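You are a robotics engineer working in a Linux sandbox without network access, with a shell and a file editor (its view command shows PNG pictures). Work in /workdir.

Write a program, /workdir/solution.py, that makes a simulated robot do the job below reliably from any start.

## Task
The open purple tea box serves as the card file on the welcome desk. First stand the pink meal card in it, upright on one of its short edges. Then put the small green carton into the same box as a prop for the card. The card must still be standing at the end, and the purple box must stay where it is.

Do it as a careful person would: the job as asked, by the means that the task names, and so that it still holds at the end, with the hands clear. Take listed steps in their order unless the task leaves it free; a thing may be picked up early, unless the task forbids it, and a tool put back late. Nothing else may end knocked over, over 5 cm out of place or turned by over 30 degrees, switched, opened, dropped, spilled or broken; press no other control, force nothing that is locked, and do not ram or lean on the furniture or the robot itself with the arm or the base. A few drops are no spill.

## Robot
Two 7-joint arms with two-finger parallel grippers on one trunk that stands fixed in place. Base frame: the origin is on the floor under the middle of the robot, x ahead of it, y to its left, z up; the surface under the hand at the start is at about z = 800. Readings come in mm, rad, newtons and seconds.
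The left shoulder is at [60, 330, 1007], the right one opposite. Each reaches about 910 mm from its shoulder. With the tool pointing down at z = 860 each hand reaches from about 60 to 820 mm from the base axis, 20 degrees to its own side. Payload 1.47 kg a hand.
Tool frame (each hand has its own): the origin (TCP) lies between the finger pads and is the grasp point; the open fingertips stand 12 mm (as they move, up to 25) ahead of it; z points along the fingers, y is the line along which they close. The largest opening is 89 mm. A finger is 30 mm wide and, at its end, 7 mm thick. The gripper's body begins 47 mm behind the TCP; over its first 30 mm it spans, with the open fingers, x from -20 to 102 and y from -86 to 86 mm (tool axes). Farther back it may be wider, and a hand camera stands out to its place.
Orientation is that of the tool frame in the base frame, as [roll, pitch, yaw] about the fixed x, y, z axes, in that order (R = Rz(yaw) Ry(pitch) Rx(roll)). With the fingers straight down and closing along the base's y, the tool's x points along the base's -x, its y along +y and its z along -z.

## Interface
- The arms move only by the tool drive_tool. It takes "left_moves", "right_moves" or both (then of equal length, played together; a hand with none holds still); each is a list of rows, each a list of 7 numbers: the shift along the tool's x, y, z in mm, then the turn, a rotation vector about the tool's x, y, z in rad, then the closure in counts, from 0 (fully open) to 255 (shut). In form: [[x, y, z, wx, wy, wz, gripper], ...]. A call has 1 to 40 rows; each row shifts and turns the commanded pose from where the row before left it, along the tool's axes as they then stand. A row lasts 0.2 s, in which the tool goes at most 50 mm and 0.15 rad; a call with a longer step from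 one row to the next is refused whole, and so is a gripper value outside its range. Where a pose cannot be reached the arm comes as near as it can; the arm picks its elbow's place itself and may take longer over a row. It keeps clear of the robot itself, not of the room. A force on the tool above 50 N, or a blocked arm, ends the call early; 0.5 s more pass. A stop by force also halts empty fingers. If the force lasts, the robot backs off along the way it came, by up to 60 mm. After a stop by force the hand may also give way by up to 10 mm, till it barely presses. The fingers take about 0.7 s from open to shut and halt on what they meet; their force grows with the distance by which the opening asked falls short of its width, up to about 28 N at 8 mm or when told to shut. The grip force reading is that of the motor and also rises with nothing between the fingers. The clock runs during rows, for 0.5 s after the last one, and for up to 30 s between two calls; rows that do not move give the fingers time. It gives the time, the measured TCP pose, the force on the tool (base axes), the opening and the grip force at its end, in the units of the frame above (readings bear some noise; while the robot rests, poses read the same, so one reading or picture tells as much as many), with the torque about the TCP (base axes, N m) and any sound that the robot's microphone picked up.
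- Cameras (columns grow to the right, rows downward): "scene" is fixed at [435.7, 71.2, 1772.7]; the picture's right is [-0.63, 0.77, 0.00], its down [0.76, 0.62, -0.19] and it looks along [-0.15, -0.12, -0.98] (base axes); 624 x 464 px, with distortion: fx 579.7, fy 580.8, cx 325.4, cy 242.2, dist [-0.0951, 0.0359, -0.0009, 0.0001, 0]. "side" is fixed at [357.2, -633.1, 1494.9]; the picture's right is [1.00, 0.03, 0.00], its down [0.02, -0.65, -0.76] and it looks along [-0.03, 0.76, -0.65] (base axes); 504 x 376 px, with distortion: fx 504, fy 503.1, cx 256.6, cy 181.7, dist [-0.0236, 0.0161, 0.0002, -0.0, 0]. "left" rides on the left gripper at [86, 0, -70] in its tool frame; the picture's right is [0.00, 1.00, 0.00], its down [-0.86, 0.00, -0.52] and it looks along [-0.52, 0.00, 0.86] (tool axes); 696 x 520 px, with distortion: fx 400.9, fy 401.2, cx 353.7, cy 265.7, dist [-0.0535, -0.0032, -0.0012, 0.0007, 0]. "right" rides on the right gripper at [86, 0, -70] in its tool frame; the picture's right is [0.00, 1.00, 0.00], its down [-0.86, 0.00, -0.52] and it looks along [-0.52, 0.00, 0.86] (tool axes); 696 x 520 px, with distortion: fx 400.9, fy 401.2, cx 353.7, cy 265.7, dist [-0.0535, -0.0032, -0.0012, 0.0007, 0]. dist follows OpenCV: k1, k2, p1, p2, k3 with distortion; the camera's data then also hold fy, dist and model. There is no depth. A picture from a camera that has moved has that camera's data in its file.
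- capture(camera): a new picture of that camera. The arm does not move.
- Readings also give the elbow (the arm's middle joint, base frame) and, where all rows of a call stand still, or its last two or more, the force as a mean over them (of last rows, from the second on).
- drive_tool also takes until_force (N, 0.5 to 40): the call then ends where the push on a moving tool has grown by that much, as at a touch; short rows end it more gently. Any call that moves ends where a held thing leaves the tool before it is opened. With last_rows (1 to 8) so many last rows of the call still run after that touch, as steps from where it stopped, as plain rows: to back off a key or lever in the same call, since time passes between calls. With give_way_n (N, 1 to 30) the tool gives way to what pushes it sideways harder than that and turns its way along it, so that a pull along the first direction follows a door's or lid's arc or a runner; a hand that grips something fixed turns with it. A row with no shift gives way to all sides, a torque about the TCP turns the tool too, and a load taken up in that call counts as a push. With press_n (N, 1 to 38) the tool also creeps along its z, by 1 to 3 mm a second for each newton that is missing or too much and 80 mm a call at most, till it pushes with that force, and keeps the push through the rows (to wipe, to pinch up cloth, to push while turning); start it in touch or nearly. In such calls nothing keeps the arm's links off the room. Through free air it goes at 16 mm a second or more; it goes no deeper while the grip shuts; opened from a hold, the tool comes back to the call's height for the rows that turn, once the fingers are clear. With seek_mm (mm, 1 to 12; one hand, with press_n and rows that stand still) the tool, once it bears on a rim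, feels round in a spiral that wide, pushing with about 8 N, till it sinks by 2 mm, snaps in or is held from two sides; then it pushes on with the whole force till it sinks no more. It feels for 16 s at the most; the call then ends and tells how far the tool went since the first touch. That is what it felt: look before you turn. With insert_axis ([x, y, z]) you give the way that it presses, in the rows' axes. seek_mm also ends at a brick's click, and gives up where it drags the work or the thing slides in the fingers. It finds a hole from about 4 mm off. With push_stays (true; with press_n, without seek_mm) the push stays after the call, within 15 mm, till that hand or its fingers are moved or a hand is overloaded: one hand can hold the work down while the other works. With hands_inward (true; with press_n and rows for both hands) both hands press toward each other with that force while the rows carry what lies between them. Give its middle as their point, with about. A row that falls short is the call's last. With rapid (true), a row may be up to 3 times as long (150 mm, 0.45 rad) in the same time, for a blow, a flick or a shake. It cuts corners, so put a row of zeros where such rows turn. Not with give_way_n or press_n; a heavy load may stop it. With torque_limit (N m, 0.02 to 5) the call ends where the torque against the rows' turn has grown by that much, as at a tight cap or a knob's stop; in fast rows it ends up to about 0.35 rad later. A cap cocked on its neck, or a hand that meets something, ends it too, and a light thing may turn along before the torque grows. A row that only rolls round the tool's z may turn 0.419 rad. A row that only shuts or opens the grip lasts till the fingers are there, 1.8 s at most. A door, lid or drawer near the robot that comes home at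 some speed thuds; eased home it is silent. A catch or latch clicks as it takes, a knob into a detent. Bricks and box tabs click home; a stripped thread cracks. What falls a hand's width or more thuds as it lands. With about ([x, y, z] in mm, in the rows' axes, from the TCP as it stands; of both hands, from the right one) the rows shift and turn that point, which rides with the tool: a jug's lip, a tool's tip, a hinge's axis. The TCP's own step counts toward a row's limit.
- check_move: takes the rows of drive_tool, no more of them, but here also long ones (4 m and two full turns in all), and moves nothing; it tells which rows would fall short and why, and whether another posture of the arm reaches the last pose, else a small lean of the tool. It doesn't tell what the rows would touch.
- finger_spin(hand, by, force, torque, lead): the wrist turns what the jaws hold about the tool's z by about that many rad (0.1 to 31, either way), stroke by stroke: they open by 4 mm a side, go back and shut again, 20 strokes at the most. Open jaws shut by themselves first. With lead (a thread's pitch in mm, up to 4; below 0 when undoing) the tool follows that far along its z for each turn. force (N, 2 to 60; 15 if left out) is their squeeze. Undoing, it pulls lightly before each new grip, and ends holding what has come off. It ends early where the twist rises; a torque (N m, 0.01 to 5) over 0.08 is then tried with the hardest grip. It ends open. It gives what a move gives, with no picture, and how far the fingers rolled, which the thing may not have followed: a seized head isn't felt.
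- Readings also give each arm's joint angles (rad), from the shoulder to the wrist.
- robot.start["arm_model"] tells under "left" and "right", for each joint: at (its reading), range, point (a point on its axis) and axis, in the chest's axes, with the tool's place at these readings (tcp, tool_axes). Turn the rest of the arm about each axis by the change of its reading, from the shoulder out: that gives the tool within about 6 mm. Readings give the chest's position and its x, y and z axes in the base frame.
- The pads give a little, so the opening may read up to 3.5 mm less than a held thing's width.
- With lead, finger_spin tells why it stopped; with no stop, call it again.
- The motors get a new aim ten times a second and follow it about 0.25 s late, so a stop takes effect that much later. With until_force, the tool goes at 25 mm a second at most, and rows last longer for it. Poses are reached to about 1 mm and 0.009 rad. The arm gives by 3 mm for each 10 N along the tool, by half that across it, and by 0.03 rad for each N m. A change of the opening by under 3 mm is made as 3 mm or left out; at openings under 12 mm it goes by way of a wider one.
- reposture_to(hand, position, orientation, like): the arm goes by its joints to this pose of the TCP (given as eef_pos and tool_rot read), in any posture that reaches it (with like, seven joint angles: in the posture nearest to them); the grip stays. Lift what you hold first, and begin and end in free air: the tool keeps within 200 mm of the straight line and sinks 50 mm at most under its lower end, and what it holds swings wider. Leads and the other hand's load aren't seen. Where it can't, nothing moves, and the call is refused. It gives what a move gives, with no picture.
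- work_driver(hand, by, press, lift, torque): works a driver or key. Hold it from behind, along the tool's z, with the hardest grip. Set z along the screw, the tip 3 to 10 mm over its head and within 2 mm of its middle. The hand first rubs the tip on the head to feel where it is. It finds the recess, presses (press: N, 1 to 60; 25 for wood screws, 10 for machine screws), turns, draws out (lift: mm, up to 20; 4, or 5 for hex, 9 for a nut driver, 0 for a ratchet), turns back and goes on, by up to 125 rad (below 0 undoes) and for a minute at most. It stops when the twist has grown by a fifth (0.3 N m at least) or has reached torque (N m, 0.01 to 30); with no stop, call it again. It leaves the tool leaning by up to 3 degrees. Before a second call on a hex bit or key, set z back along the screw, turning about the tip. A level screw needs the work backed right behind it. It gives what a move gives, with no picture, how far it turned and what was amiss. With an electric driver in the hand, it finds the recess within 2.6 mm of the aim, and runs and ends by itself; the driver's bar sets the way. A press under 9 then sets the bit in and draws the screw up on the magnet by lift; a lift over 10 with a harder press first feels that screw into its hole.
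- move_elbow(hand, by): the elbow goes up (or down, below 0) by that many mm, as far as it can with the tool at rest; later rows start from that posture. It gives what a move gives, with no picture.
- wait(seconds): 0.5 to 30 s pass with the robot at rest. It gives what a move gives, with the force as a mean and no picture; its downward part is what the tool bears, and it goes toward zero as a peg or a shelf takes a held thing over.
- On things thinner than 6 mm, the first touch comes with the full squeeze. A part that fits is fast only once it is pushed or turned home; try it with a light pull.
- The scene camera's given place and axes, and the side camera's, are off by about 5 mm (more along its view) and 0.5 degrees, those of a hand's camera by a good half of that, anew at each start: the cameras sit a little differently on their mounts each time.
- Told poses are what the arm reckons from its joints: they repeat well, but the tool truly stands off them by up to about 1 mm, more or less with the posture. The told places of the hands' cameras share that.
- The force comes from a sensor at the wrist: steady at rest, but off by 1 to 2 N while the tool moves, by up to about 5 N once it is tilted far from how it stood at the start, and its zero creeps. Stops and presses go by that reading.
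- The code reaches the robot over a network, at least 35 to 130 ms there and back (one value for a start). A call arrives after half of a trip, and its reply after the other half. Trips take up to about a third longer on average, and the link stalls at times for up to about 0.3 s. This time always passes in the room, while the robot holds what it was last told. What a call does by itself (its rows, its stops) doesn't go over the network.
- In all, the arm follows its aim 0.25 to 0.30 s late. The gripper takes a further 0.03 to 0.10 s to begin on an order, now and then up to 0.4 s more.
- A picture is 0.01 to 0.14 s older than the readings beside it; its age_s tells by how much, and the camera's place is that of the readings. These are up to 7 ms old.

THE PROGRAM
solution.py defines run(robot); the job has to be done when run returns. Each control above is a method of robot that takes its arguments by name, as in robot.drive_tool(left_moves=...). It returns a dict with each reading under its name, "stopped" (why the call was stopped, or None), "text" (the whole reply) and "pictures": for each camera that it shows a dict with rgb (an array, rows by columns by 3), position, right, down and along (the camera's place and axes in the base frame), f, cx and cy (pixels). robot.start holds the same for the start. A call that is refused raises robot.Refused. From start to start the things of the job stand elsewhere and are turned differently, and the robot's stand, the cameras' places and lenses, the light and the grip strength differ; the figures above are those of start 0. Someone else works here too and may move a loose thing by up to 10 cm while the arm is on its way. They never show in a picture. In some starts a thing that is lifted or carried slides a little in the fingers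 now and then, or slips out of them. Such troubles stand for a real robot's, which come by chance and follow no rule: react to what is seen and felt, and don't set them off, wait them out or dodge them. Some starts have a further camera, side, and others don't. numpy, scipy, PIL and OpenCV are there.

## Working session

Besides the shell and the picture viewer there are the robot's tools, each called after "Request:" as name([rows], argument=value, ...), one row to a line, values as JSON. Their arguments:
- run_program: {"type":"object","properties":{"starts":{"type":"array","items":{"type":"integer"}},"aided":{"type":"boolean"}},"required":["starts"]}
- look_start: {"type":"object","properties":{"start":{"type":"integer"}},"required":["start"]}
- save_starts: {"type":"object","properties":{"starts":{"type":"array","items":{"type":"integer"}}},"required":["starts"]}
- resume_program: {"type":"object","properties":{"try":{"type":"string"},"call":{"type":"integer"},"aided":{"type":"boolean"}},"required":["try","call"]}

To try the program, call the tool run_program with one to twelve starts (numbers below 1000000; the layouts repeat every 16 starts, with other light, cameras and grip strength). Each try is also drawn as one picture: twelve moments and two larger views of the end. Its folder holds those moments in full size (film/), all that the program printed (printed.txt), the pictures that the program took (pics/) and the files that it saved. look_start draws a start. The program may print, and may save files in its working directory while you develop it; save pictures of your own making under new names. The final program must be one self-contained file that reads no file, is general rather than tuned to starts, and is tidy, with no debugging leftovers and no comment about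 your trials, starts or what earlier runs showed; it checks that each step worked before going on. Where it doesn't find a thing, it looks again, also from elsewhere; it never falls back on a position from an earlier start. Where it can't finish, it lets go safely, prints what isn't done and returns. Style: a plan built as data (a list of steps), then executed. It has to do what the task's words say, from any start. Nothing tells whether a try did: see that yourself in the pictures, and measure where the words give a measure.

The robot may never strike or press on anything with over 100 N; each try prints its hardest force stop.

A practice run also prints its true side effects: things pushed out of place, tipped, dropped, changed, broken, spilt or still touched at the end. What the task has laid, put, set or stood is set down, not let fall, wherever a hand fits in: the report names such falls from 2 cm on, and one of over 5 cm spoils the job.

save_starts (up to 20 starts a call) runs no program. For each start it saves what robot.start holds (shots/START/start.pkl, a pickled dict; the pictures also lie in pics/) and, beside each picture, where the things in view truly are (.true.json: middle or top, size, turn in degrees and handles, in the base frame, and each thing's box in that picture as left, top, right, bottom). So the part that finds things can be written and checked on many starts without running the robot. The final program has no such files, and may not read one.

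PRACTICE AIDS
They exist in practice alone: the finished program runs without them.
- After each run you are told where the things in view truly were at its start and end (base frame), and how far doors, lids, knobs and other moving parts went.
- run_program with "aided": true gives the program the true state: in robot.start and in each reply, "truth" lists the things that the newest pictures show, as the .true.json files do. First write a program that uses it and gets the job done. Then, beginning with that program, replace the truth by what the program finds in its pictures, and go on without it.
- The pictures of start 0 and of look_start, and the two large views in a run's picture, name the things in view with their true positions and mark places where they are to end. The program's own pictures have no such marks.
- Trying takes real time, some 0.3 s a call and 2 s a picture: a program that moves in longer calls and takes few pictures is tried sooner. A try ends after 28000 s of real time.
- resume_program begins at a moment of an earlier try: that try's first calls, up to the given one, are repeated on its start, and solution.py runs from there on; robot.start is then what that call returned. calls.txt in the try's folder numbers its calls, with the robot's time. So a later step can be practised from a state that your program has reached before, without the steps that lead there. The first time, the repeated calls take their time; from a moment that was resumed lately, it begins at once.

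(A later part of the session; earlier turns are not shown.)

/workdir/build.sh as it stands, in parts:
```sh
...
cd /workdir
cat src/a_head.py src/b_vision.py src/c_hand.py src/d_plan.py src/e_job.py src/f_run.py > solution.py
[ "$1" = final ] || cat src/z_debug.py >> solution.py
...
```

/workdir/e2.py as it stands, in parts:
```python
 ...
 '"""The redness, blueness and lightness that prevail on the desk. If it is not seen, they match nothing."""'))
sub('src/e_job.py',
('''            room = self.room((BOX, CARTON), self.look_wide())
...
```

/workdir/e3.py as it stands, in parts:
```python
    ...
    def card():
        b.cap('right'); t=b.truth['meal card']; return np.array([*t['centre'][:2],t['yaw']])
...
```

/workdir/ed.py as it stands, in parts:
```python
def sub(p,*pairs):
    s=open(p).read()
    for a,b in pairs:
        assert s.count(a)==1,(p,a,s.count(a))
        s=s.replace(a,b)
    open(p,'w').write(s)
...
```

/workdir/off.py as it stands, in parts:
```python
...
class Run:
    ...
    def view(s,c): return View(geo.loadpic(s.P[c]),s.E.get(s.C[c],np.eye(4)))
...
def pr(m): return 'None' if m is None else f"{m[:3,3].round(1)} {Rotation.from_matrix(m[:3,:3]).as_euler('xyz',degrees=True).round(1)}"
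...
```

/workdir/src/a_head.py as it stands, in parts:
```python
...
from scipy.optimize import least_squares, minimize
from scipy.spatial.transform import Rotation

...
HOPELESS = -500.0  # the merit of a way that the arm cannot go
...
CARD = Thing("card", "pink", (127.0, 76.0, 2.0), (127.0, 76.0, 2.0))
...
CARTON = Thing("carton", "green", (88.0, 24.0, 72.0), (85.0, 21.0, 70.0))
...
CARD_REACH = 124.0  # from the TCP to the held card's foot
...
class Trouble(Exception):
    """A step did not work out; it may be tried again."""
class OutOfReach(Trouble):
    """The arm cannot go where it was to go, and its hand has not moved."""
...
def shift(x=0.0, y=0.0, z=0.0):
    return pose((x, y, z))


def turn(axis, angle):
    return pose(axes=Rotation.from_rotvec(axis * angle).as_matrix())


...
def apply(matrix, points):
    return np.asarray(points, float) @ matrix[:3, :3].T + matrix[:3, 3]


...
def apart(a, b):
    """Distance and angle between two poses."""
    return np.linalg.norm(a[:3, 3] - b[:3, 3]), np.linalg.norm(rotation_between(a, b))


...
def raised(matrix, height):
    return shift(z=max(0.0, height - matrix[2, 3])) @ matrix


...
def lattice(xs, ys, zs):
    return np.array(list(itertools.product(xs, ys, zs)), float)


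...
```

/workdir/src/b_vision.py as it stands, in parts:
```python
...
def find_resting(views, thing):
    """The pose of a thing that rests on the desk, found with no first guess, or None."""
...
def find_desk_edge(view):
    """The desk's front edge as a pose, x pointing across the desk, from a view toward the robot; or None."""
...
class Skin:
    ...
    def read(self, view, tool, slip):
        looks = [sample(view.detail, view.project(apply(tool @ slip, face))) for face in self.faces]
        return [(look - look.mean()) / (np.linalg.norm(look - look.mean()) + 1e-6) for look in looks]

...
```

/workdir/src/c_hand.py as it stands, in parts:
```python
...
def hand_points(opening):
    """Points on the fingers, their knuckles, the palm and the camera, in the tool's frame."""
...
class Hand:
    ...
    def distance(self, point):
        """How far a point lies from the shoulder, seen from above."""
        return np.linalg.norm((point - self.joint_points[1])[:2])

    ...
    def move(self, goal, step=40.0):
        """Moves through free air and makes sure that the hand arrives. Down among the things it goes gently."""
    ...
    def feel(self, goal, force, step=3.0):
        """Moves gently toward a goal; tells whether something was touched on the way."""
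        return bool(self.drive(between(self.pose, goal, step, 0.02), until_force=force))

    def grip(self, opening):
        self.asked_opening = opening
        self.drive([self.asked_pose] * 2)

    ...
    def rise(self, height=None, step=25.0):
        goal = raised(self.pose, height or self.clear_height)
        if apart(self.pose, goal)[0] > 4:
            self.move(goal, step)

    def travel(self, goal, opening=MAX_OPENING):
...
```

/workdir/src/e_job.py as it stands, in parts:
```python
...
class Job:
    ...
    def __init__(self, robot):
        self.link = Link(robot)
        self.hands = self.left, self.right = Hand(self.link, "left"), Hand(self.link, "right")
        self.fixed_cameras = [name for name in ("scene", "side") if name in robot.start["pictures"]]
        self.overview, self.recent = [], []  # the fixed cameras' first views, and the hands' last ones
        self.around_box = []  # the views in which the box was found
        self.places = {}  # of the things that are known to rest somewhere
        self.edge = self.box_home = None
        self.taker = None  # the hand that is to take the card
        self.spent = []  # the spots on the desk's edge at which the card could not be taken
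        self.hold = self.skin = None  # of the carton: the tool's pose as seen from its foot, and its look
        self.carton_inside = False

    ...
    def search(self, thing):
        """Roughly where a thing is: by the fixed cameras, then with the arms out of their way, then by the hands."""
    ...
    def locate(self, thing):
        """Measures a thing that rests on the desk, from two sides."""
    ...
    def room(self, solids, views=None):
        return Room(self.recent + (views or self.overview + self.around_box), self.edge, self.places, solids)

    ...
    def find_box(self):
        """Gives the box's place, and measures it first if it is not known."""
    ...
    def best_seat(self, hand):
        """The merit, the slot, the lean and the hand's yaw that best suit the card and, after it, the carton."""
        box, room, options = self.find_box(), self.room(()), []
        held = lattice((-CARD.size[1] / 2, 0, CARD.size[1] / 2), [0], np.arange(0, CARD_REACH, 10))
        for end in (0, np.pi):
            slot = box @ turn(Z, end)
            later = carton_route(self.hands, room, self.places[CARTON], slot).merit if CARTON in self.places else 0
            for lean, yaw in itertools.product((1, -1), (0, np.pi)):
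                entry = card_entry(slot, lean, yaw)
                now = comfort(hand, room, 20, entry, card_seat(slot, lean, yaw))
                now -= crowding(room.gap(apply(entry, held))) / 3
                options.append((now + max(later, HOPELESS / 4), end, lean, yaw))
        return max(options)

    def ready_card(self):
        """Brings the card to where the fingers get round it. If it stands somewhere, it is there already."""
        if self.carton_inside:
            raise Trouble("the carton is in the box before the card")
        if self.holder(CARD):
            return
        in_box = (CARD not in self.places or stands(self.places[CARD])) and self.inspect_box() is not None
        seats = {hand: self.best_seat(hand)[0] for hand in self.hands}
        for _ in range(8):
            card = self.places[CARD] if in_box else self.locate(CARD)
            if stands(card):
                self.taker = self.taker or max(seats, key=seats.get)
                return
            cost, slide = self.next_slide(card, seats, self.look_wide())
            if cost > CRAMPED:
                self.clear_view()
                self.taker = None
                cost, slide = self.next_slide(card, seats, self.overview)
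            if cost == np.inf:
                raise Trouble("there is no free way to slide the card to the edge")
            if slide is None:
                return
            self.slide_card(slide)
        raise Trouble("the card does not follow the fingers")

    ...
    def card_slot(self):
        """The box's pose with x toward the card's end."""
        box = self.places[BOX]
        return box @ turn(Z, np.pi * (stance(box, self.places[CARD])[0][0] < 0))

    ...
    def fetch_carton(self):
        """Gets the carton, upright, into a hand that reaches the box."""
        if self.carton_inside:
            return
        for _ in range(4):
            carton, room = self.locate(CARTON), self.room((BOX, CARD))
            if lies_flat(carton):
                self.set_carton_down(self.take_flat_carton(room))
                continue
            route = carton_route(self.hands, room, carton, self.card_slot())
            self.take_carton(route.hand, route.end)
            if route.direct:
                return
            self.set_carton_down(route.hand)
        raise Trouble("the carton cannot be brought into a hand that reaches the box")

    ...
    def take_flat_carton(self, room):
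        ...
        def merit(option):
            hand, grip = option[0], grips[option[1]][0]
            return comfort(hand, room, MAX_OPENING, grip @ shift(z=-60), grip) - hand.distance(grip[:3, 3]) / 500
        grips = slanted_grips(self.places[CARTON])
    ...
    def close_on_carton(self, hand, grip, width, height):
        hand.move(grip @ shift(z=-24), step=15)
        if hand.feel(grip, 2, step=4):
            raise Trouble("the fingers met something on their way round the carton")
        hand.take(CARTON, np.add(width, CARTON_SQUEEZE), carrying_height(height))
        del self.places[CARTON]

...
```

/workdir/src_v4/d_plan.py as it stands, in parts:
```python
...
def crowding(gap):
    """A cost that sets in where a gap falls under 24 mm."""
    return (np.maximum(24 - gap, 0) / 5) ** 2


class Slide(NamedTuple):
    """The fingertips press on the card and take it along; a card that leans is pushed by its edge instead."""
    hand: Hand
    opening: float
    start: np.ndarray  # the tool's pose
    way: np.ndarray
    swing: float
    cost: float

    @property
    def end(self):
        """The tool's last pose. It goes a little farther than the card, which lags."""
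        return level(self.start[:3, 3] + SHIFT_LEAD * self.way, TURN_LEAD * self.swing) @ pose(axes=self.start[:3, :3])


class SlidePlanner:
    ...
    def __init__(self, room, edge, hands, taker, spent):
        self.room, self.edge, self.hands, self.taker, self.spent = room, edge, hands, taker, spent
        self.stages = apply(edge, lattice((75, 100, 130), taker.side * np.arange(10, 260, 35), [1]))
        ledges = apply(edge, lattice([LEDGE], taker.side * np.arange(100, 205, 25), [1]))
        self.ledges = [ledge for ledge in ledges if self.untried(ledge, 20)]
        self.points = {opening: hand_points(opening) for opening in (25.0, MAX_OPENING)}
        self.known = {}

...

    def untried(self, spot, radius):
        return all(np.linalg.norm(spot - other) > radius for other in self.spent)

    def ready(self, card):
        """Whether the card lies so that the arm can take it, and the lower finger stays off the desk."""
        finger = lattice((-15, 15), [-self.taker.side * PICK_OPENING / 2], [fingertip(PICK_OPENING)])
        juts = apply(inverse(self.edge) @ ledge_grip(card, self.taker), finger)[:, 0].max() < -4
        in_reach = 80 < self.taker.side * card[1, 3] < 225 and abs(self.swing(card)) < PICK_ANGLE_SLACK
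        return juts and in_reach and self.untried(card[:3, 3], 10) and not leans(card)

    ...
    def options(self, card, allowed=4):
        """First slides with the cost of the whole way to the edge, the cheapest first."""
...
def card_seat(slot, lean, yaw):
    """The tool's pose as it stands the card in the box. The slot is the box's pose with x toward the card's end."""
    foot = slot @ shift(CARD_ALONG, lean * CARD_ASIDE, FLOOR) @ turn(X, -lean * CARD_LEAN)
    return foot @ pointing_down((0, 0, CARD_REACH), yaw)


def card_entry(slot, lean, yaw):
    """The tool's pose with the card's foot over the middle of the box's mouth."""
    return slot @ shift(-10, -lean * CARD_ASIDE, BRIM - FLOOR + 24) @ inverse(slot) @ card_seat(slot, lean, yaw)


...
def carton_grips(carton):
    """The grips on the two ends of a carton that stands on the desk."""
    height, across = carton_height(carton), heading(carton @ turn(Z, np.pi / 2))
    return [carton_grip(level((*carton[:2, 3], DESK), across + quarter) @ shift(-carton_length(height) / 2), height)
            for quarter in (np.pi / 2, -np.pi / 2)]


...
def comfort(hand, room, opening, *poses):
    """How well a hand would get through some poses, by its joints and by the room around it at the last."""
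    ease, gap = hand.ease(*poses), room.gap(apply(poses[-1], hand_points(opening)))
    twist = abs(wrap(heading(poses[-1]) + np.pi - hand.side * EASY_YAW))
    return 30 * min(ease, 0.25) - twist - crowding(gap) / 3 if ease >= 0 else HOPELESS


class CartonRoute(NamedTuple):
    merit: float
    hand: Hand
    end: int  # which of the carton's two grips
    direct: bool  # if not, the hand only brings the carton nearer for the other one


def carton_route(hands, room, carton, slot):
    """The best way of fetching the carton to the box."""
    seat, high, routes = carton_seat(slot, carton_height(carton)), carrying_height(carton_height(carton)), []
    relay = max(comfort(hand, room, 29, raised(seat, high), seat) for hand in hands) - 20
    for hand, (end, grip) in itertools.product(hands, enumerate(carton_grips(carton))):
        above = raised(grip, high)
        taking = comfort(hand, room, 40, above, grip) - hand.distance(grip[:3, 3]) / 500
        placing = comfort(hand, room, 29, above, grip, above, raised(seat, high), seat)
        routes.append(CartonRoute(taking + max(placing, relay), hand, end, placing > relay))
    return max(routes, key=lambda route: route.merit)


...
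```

View /workdir/pics/m.png

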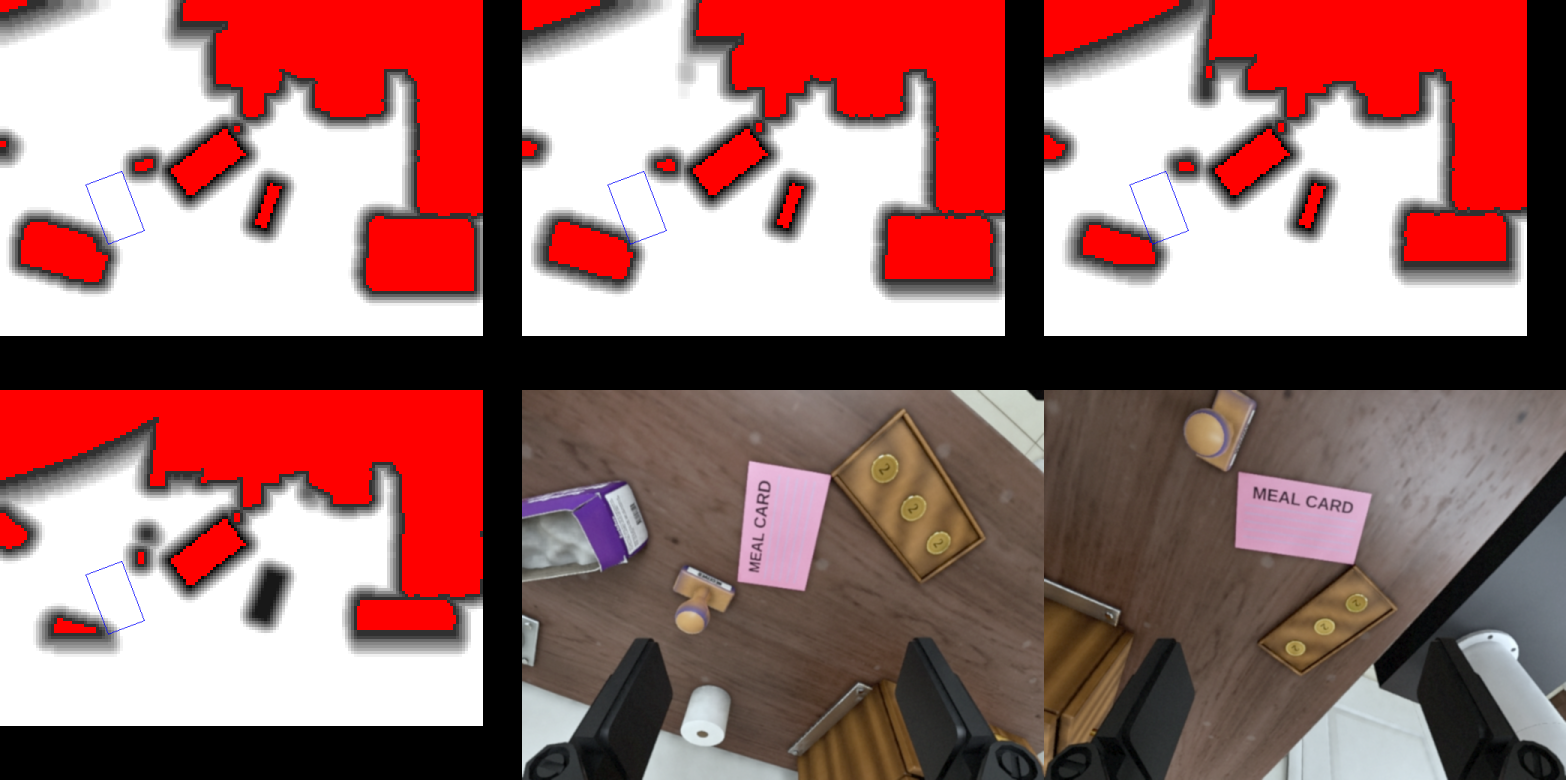

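```bash
cd /workdir && python - <<'E'
from ed import sub
sub('src/c_hand.py',
('''        goal = raised(self.pose, height or self.clear_height)
        if apart(self.pose, goal)[0] > 4:
            self.move(goal, step)
''','''        """Goes straight up. An arm that is stretched too far for that draws in as it goes."""
        goal = raised(self.pose, height or self.clear_height)
        if apart(self.pose, goal)[0] <= 4:
            return
        for inward in np.outer((0, 0.03, 0.06, 0.12), (self.joint_points[1] - goal[:3, 3])[:2]):
            with contextlib.suppress(OutOfReach):
                self.move(shift(*inward) @ goal, step)
                return
        raise OutOfReach(f"the {self.name} hand cannot rise")
'''))
sub('src/e_job.py',
('''                entry = card_entry(slot, lean, yaw)
                now = comfort(hand, room, 20, entry, card_seat(slot, lean, yaw))
''','''                entry, seat = card_entry(slot, lean, yaw), card_seat(slot, lean, yaw)
                now = comfort(hand, room, 20, entry, seat @ shift(z=-50), seat)
'''))
E
./lg.sh 055_start90 "STEP pick up the carton" 42 210
cat > t43.py <<'E'
from t15 import *
import glob
for r in sorted(glob.glob('runs/055_*')):
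    run=r[5:]; R=Run(run); D=open(r+'/debug.txt').read()
    m=re.search(r"(\d+) capture[^\n]*\n  find_desk_edge ([^\n]*)",D)
    k=re.search(r"(\d+) capture[^\n]*\n(?:[^\n]* [lr] [^\n]*\n)+ *(\d+) capture[^\n]*\n  locate carton ([^\n]*)",D)
    print(run,m[2][:36],'|',pr(find_desk_edge(R.view(int(m[1])))),'|',k[3][:42],pr(find_resting([R.view(int(k[1])),R.view(int(k[2]))],CARTON)))
E
python t43.py
```

```text
STEP pick up the carton call 169 real 371
    171 r 3  t 210.8 [429.1, -184.4, 1024.9] w 88.9 F [0.1, 0.0, 0.0] el 1302 [0.7, -0.3, -0.3, 2.2, -0.1, 1.3, -2.2] 
    174 r 13  t 214.2 [453.9, -180.6, 1024.9] w 88.9 F [0.0, 0.0, -0.1] el 1305 [0.5, -0.2, -0.1, 2.1, -0.0, 1.3, -0.7] 
  locate carton [ 442.1 -190.5  836. ] [  0.    0.  -76.1]  (8.2s)
    177 r 6  t 217.2 [435.8, -162.6, 1005.0] w 40.3 F [-0.1, -0.1, 0.1] el 1304 [0.6, -0.2, -0.1, 2.2, -0.0, 1.2, -1.4] 
    179 r 2 {u10} t 220.6 [435.3, -162.6, 934.6] w 40.3 F [-0.1, 0.2, 0.1] el 1305 [0.6, -0.2, -0.1, 2.3, -0.0, 1.0, -1.4] 
      fit carton [ 442.3 -190.6  836. ] [  0.    0.  -75.4] [[99.0, 27.0, 111.0], [78.0, 15.0, 84.0], [153.0, 15.0, 72.0]] True
  confirm carton [ 442.3 -190.6  836. ] [  0.    0.  -75.4]  (0.1s)
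    182 r 2 {u10} t 222.4 [435.2, -162.2, 909.1] w 40.3 F [0.0, -0.1, 0.1] el 1304 [0.6, -0.1, -0.2, 2.3, -0.0, 0.9, -1.4] 
    183 r 6 {u2} t 224.5 [435.3, -161.6, 886.8] w 40.3 F [-0.1, 0.0, 0.2] el 1303 [0.6, -0.1, -0.1, 2.4, -0.0, 0.8, -1.4] row 6 : TOUCH
TROUBLE the fingers met something on their way round the carton
    185 r 5  t 226.1 [434.5, -162.8, 1004.6] w 40.3 F [0.0, -0.2, -0.2] el 1304 [0.6, -0.2, -0.1, 2.2, -0.0, 1.2, -1.4] 
    187 r 9  t 229.4 [299.6, -470.0, 1118.7] w 88.9 F [0.1, 0.0, 0.1] el 1238 [0.4, -0.8, -0.5, 2.2, -0.4, 1.7, -2.3] 
STEP check the card call 187 real 401
    189 r 12  t 233.2 [579.2, -97.7, 1041.0] w 88.9 F [-0.1, 0.1, 0.0] el 1269 [0.5, 0.3, -0.1, 1.4, 0.0, 1.4, -0.3] 
    192 r 15  t 237.8 [473.3, -111.8, 1039.0] w 88.9 F [0.0, 0.0, 0.0] el 1302 [0.4, -0.0, 0.1, 1.9, 0.0, 1.3, -2.2] 
      fit box [ 531.7 -140.6  839. ] [  0.   0. -82.] [[177.0, 72.0, 0.0], [144.0, 66.0, 0.0]] True
  confirm box [ 531.7 -140.6  839. ] [  0.   0. -82.]  (0.0s)
      fit card [ 508.9 -162.3  864.8] [  -3.2  -83.2 -168. ] [[84.0, 57.0, 0.0], [84.0, 69.0, 0.0]] True
      fit card [ 508.9 -162.3  864.8] [  -3.2  -83.2 -167.9] [[84.0, 54.0, 0.0], [84.0, 69.0, 0.0]] True
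      fit card [ 509.2 -162.3  864.6] [  -3.2  -83.  -168. ] [[84.0, 57.0, 0.0], [84.0, 69.0, 0.0]] True
  inspect_box foot [ 17.8 -18.1 -37.2] lean [ 0.5 -6.7] inside False  carton  (12.1s)
STEP pick up the carton call 193 real 413
    195 r 3  t 239.6 [428.1, -183.2, 1024.3] w 88.9 F [0.2, -0.1, 0.3] el 1303 [0.4, -0.3, -0.0, 2.2, -0.0, 1.3, -2.2] 
    198 r 13  t 242.9 [452.7, -180.5, 1023.8] w 88.9 F [-0.1, -0.2, 0.2] el 1305 [0.3, -0.2, 0.1, 2.1, 0.0, 1.3, -0.7] 
  locate carton [ 442.2 -190.4  836. ] [  0.    0.  103.9]  (8.2s)
    201 r 6  t 246.0 [435.3, -162.4, 1004.1] w 40.0 F [-0.3, -0.3, 0.1] el 1304 [0.4, -0.2, 0.1, 2.2, 0.0, 1.2, -1.4] 
    203 r 2 {u10} t 249.4 [435.1, -162.3, 934.6] w 40.0 F [-0.1, -0.1, 0.0] el 1305 [0.4, -0.2, 0.1, 2.3, 0.0, 1.0, -1.4] 
      fit carton [ 442.1 -190.5  836. ] [  0.    0.  104.6] [[117.0, 27.0, 108.0], [78.0, 15.0, 90.0], [156.0, 15.0, 57.0]] True
  confirm carton [ 442.1 -190.5  836. ] [  0.    0.  104.6]  (0.0s)
    206 r 2 {u10} t 251.3 [434.9, -162.5, 909.0] w 40.0 F [-0.1, -0.1, 0.2] el 1304 [0.4, -0.1, 0.1, 2.4, 0.0, 0.9, -1.4] 
    207 r 6 {u2} t 253.1 [435.0, -162.5, 886.1] w 40.0 F [-0.2, 0.1, 1.6] el 1304 [0.4, -0.1, 0.1, 2.4, 0.0, 0.8, -1.4] 
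    208 r 2  t 254.3 [435.1, -162.4, 885.4] w 26.8 F [-0.1, -0.2, 0.0] el 1303 [0.4, -0.1, 0.1, 2.4, 0.0, 0.8, -1.4] 
    209 r 2  t 255.3 [435.0, -162.4, 885.5] w 23.9 F [-0.2, -0.1, 0.1] el 1303 [0.4, -0.1, 0.1, 2.4, 0.0, 0.8, -1.4] 
    210 r 2  t 256.2 [435.1, -162.4, 885.5] w 23.7 F [0.3, 0.0, 0.0] el 1303 [0.4, -0.1, 0.1, 2.4, 0.0, 0.8, -1.4] 
    213 r 10  t 259.0 [434.8, -162.1, 1032.3] w 23.7 F [0.0, 0.2, -0.9] el 1304 [0.3, -0.2, 0.1, 2.1, 0.0, 1.3, -1.4] 
  take_carton right 0 (23.4s)
STEP put the carton in the box call 213 real 446
    215 r 3  t 260.3 [522.5, -99.8, 1032.4] w 23.7 F [0.3, 0.0, -0.9] el 1290 [0.4, 0.1, 0.1, 1.7, -0.0, 1.3, -1.2] 
      fit box [ 532.3 -140.7  839. ] [  0.   0. -82.] [[171.0, 69.0, 0.0]] True
  confirm box [ 532.3 -140.7  839. ] [  0.   0. -82.]  (0.0s)
  slip [-0.1  0.   0.3] [ 0.  -0.1  0. ]  (0.0s)
055_start76 [301.   0. 800.] [0.  0.  0.1] (0.1s | [301.1   0.  800. ] [0.  0.  0.1] | [ 518.8 -239.9  836. ] [  0.    0.  140.9] [ 518.8 -239.9  836. ] [  0.    0.  140.9]
055_start87 [251.5   0.  800. ] [0.  0.  0.1] (0 | [251.7   0.  800. ] [0.  0.  0.2] | [436.9 -52.6 836. ] [  0.    0.  -19.4]  ( [436.9 -52.6 836. ] [  0.    0.  -19.4]
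055_start88 [252.3   0.  800. ] [0.  0.  0.1] (0 | [252.3   0.  800. ] [0.  0.  0.1] | [ 319.1 -116.1  836. ] [ 0.   0.  32.3]  ( [ 319.1 -116.1  836. ] [ 0.   0.  32.3]
055_start89 [252.   0. 800.] [0. 0. 0.] (0.0s) | [252.   0. 800.] [ 0.  0. -0.] | [ 387.8 -141.3  836. ] [0.  0.  6.5]  (15. [ 387.8 -141.3  836. ] [0.  0.  6.5]
055_start90 [299.7   0.  800. ] [ 0.   0.  -0.1] | [299.6   0.  800. ] [ 0.   0.  -0.1] | [ 441.9 -191.6  836. ] [  0.    0.  104.1] [ 441.9 -191.6  836. ] [  0.    0.  104.1]
055_start91 [300.2   0.  800. ] [ 0.   0.  -0.4] | [300.2   0.  800. ] [ 0.   0.  -0.4] | [493.3 -20.1 836. ] [   0.     0.  -109.4] [493. -20. 836.] [ 0.   0.  70.4]
055_start92 [302.4   0.  800. ] [0.  0.  0.3] (0 | [302.4   0.  800. ] [0.  0.  0.3] | [ 519.4 -241.4  836. ] [  0.   0. -39.]  ( [ 519.4 -241.4  836. ] [  0.   0. -39.]
055_start93 [252.9   0.  800. ] [0.  0.  0.2] (0 | [252.9   0.  800. ] [0.  0.  0.2] | [486.8  -5.4 836. ] [ 0.  0. 57.]  (13.6s) [486.8  -5.4 836. ] [ 0.  0. 57.]
055_start94 [251.2   0.  800. ] [ 0.   0.  -0.2] | [251.2   0.  800. ] [ 0.   0.  -0.2] | [ 417.1 -201.7  836. ] [  0.    0.  113.9] [ 417.1 -201.7  836. ] [  0.    0.  113.9]
055_start95 [250.8   0.  800. ] [ 0.   0.  -0.1] | [250.9   0.  800. ] [ 0.   0.  -0.1] | [ 367.  -144.9  836. ] [  0.    0.  -72.7] [ 365.6 -145.3  836. ] [  0.    0.  106.7]
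055_start96 [250.9   0.  800. ] [ 0.   0.  -0.1] | [250.9   0.  800. ] [ 0.   0.  -0.1] | [ 458.1 -171.9  836. ] [  0.    0.  136.4] [ 458.1 -171.9  836. ] [  0.    0.  136.4]
055_start97 [252.6   0.  800. ] [0.  0.  0.2] (0 | [252.6   0.  800. ] [0.  0.  0.2] | [384.5 -20.3 836. ] [  0.    0.  -70.9]  ( [384.5 -20.3 836. ] [  0.    0.  -70.9]
```

```bash
cd /workdir && python - <<'E'
from ed import sub
sub('src/a_head.py',('from scipy.spatial.transform','from scipy.spatial.distance import cdist\nfrom scipy.spatial.transform'))
sub('src/d_plan.py',
('''class Slide(NamedTuple):''','''def setbacks(spent, spot, radius=15):
    """How often a grip has failed near a spot."""
    return sum(np.linalg.norm(spot - other) < radius for other in spent)


class Slide(NamedTuple):'''),
('if self.untried(ledge, 20)]','if not setbacks(spent, ledge, 20)]'),
('''    def untried(self, spot, radius):
        return all(np.linalg.norm(spot - other) > radius for other in self.spent)

''',''),
('and self.untried(card[:3, 3], 10) and','and not setbacks(self.spent, card[:3, 3], 10) and'),
('def carton_route(hands, room, carton, slot):','def carton_route(hands, room, carton, slot, spent):'),
('''        taking = comfort(hand, room, 40, above, grip) - hand.distance(grip[:3, 3]) / 500
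''','''        taking = comfort(hand, room, 40, above, grip) - reluctance(hand, grip, spent)
'''),
('''class CartonRoute(NamedTuple):''','''def reluctance(hand, grip, spent):
    """A cost for a grip that is far off or has failed before."""
    return hand.distance(grip[:3, 3]) / 500 + 8 * setbacks(spent, grip[:3, 3])


class CartonRoute(NamedTuple):'''))
sub('src/e_job.py',
("# the spots on the desk's edge at which the card could not be taken","# the spots at which a grip has failed"),
('''        held = lattice((-CARD.size[1] / 2, 0, CARD.size[1] / 2), [0], np.arange(0, CARD_REACH, 10))
''','''        held = lattice(np.linspace(-0.5, 0.5, 7) * CARD.size[1], [0], np.arange(0, CARD_REACH, 10))
'''),
('''            slot = box @ turn(Z, end)
            later = carton_route(self.hands, room, self.places[CARTON], slot).merit if CARTON in self.places else 0
''','''            slot = box @ turn(Z, end)
            route = carton_route(self.hands, room, carton, slot, self.spent)
            fetcher = apply(carton_grips(carton)[route.end], hand_points(40))
'''),
('''                options.append((now + max(later, HOPELESS / 4), end, lean, yaw))
''','''                later = max(route.merit, HOPELESS / 4) - crowding(cdist(fetcher, apply(seat, held)).min() - 10) / 3
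                options.append((now + later, end, lean, yaw))
'''),
('box, room, options = self.find_box(), self.room(()), []','box, carton, room, options = self.find_box(), self.places[CARTON], self.room(()), []'),
('''        seats = {hand: self.best_seat''','''        if CARTON not in self.places:
            self.locate(CARTON)
        seats = {hand: self.best_seat'''),
('carton_route(self.hands, room, carton, self.card_slot())','carton_route(self.hands, room, carton, self.card_slot(), self.spent)'),
('grip) - hand.distance(grip[:3, 3]) / 500','grip) - reluctance(hand, grip, self.spent)'),
('''        if hand.feel(grip, 2, step=4):
            raise Trouble("the fingers met something on their way round the carton")
''','''        if hand.feel(grip, 2, step=4) and apart(hand.pose, grip)[0] > 3:
            self.spent.append(grip[:3, 3])
            raise Trouble("the fingers met something on their way round the carton")
'''))
E
sed -n '/def best_seat/,/def next_slide/p' src/e_job.py; ./build.sh; awk 'length>120{print FILENAME": "FNR}' src/[a-f]*.py
```

```text
    def best_seat(self, hand):
        """The merit, the slot, the lean and the hand's yaw that best suit the card and, after it, the carton."""
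        box, carton, room, options = self.find_box(), self.places[CARTON], self.room(()), []
        held = lattice(np.linspace(-0.5, 0.5, 7) * CARD.size[1], [0], np.arange(0, CARD_REACH, 10))
        for end in (0, np.pi):
            slot = box @ turn(Z, end)
            route = carton_route(self.hands, room, carton, slot, self.spent)
            fetcher = apply(carton_grips(carton)[route.end], hand_points(40))
            for lean, yaw in itertools.product((1, -1), (0, np.pi)):
                entry, seat = card_entry(slot, lean, yaw), card_seat(slot, lean, yaw)
                now = comfort(hand, room, 20, entry, seat @ shift(z=-50), seat)
                now -= crowding(room.gap(apply(entry, held))) / 3
                later = max(route.merit, HOPELESS / 4) - crowding(cdist(fetcher, apply(seat, held)).min() - 10) / 3
                options.append((now + later, end, lean, yaw))
        return max(options)

    def ready_card(self):
        """Brings the card to where the fingers get round it. If it stands somewhere, it is there already."""
        if self.carton_inside:
            raise Trouble("the carton is in the box before the card")
        if self.holder(CARD):
            return
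        in_box = (CARD not in self.places or stands(self.places[CARD])) and self.inspect_box() is not None
        if CARTON not in self.places:
            self.locate(CARTON)
        seats = {hand: self.best_seat(hand)[0] for hand in self.hands}
        for _ in range(8):
            card = self.places[CARD] if in_box else self.locate(CARD)
            if stands(card):
                self.taker = self.taker or max(seats, key=seats.get)
                return
            cost, slide = self.next_slide(card, seats, self.look_wide())
            if cost > CRAMPED:
                self.clear_view()
                self.taker = None
                cost, slide = self.next_slide(card, seats, self.overview)
            if cost == np.inf:
                raise Trouble("there is no free way to slide the card to the edge")
            if slide is None:
                return
            self.slide_card(slide)
        raise Trouble("the card does not follow the fingers")

    def next_slide(self, card, seats, views):
1741 solution.py
```

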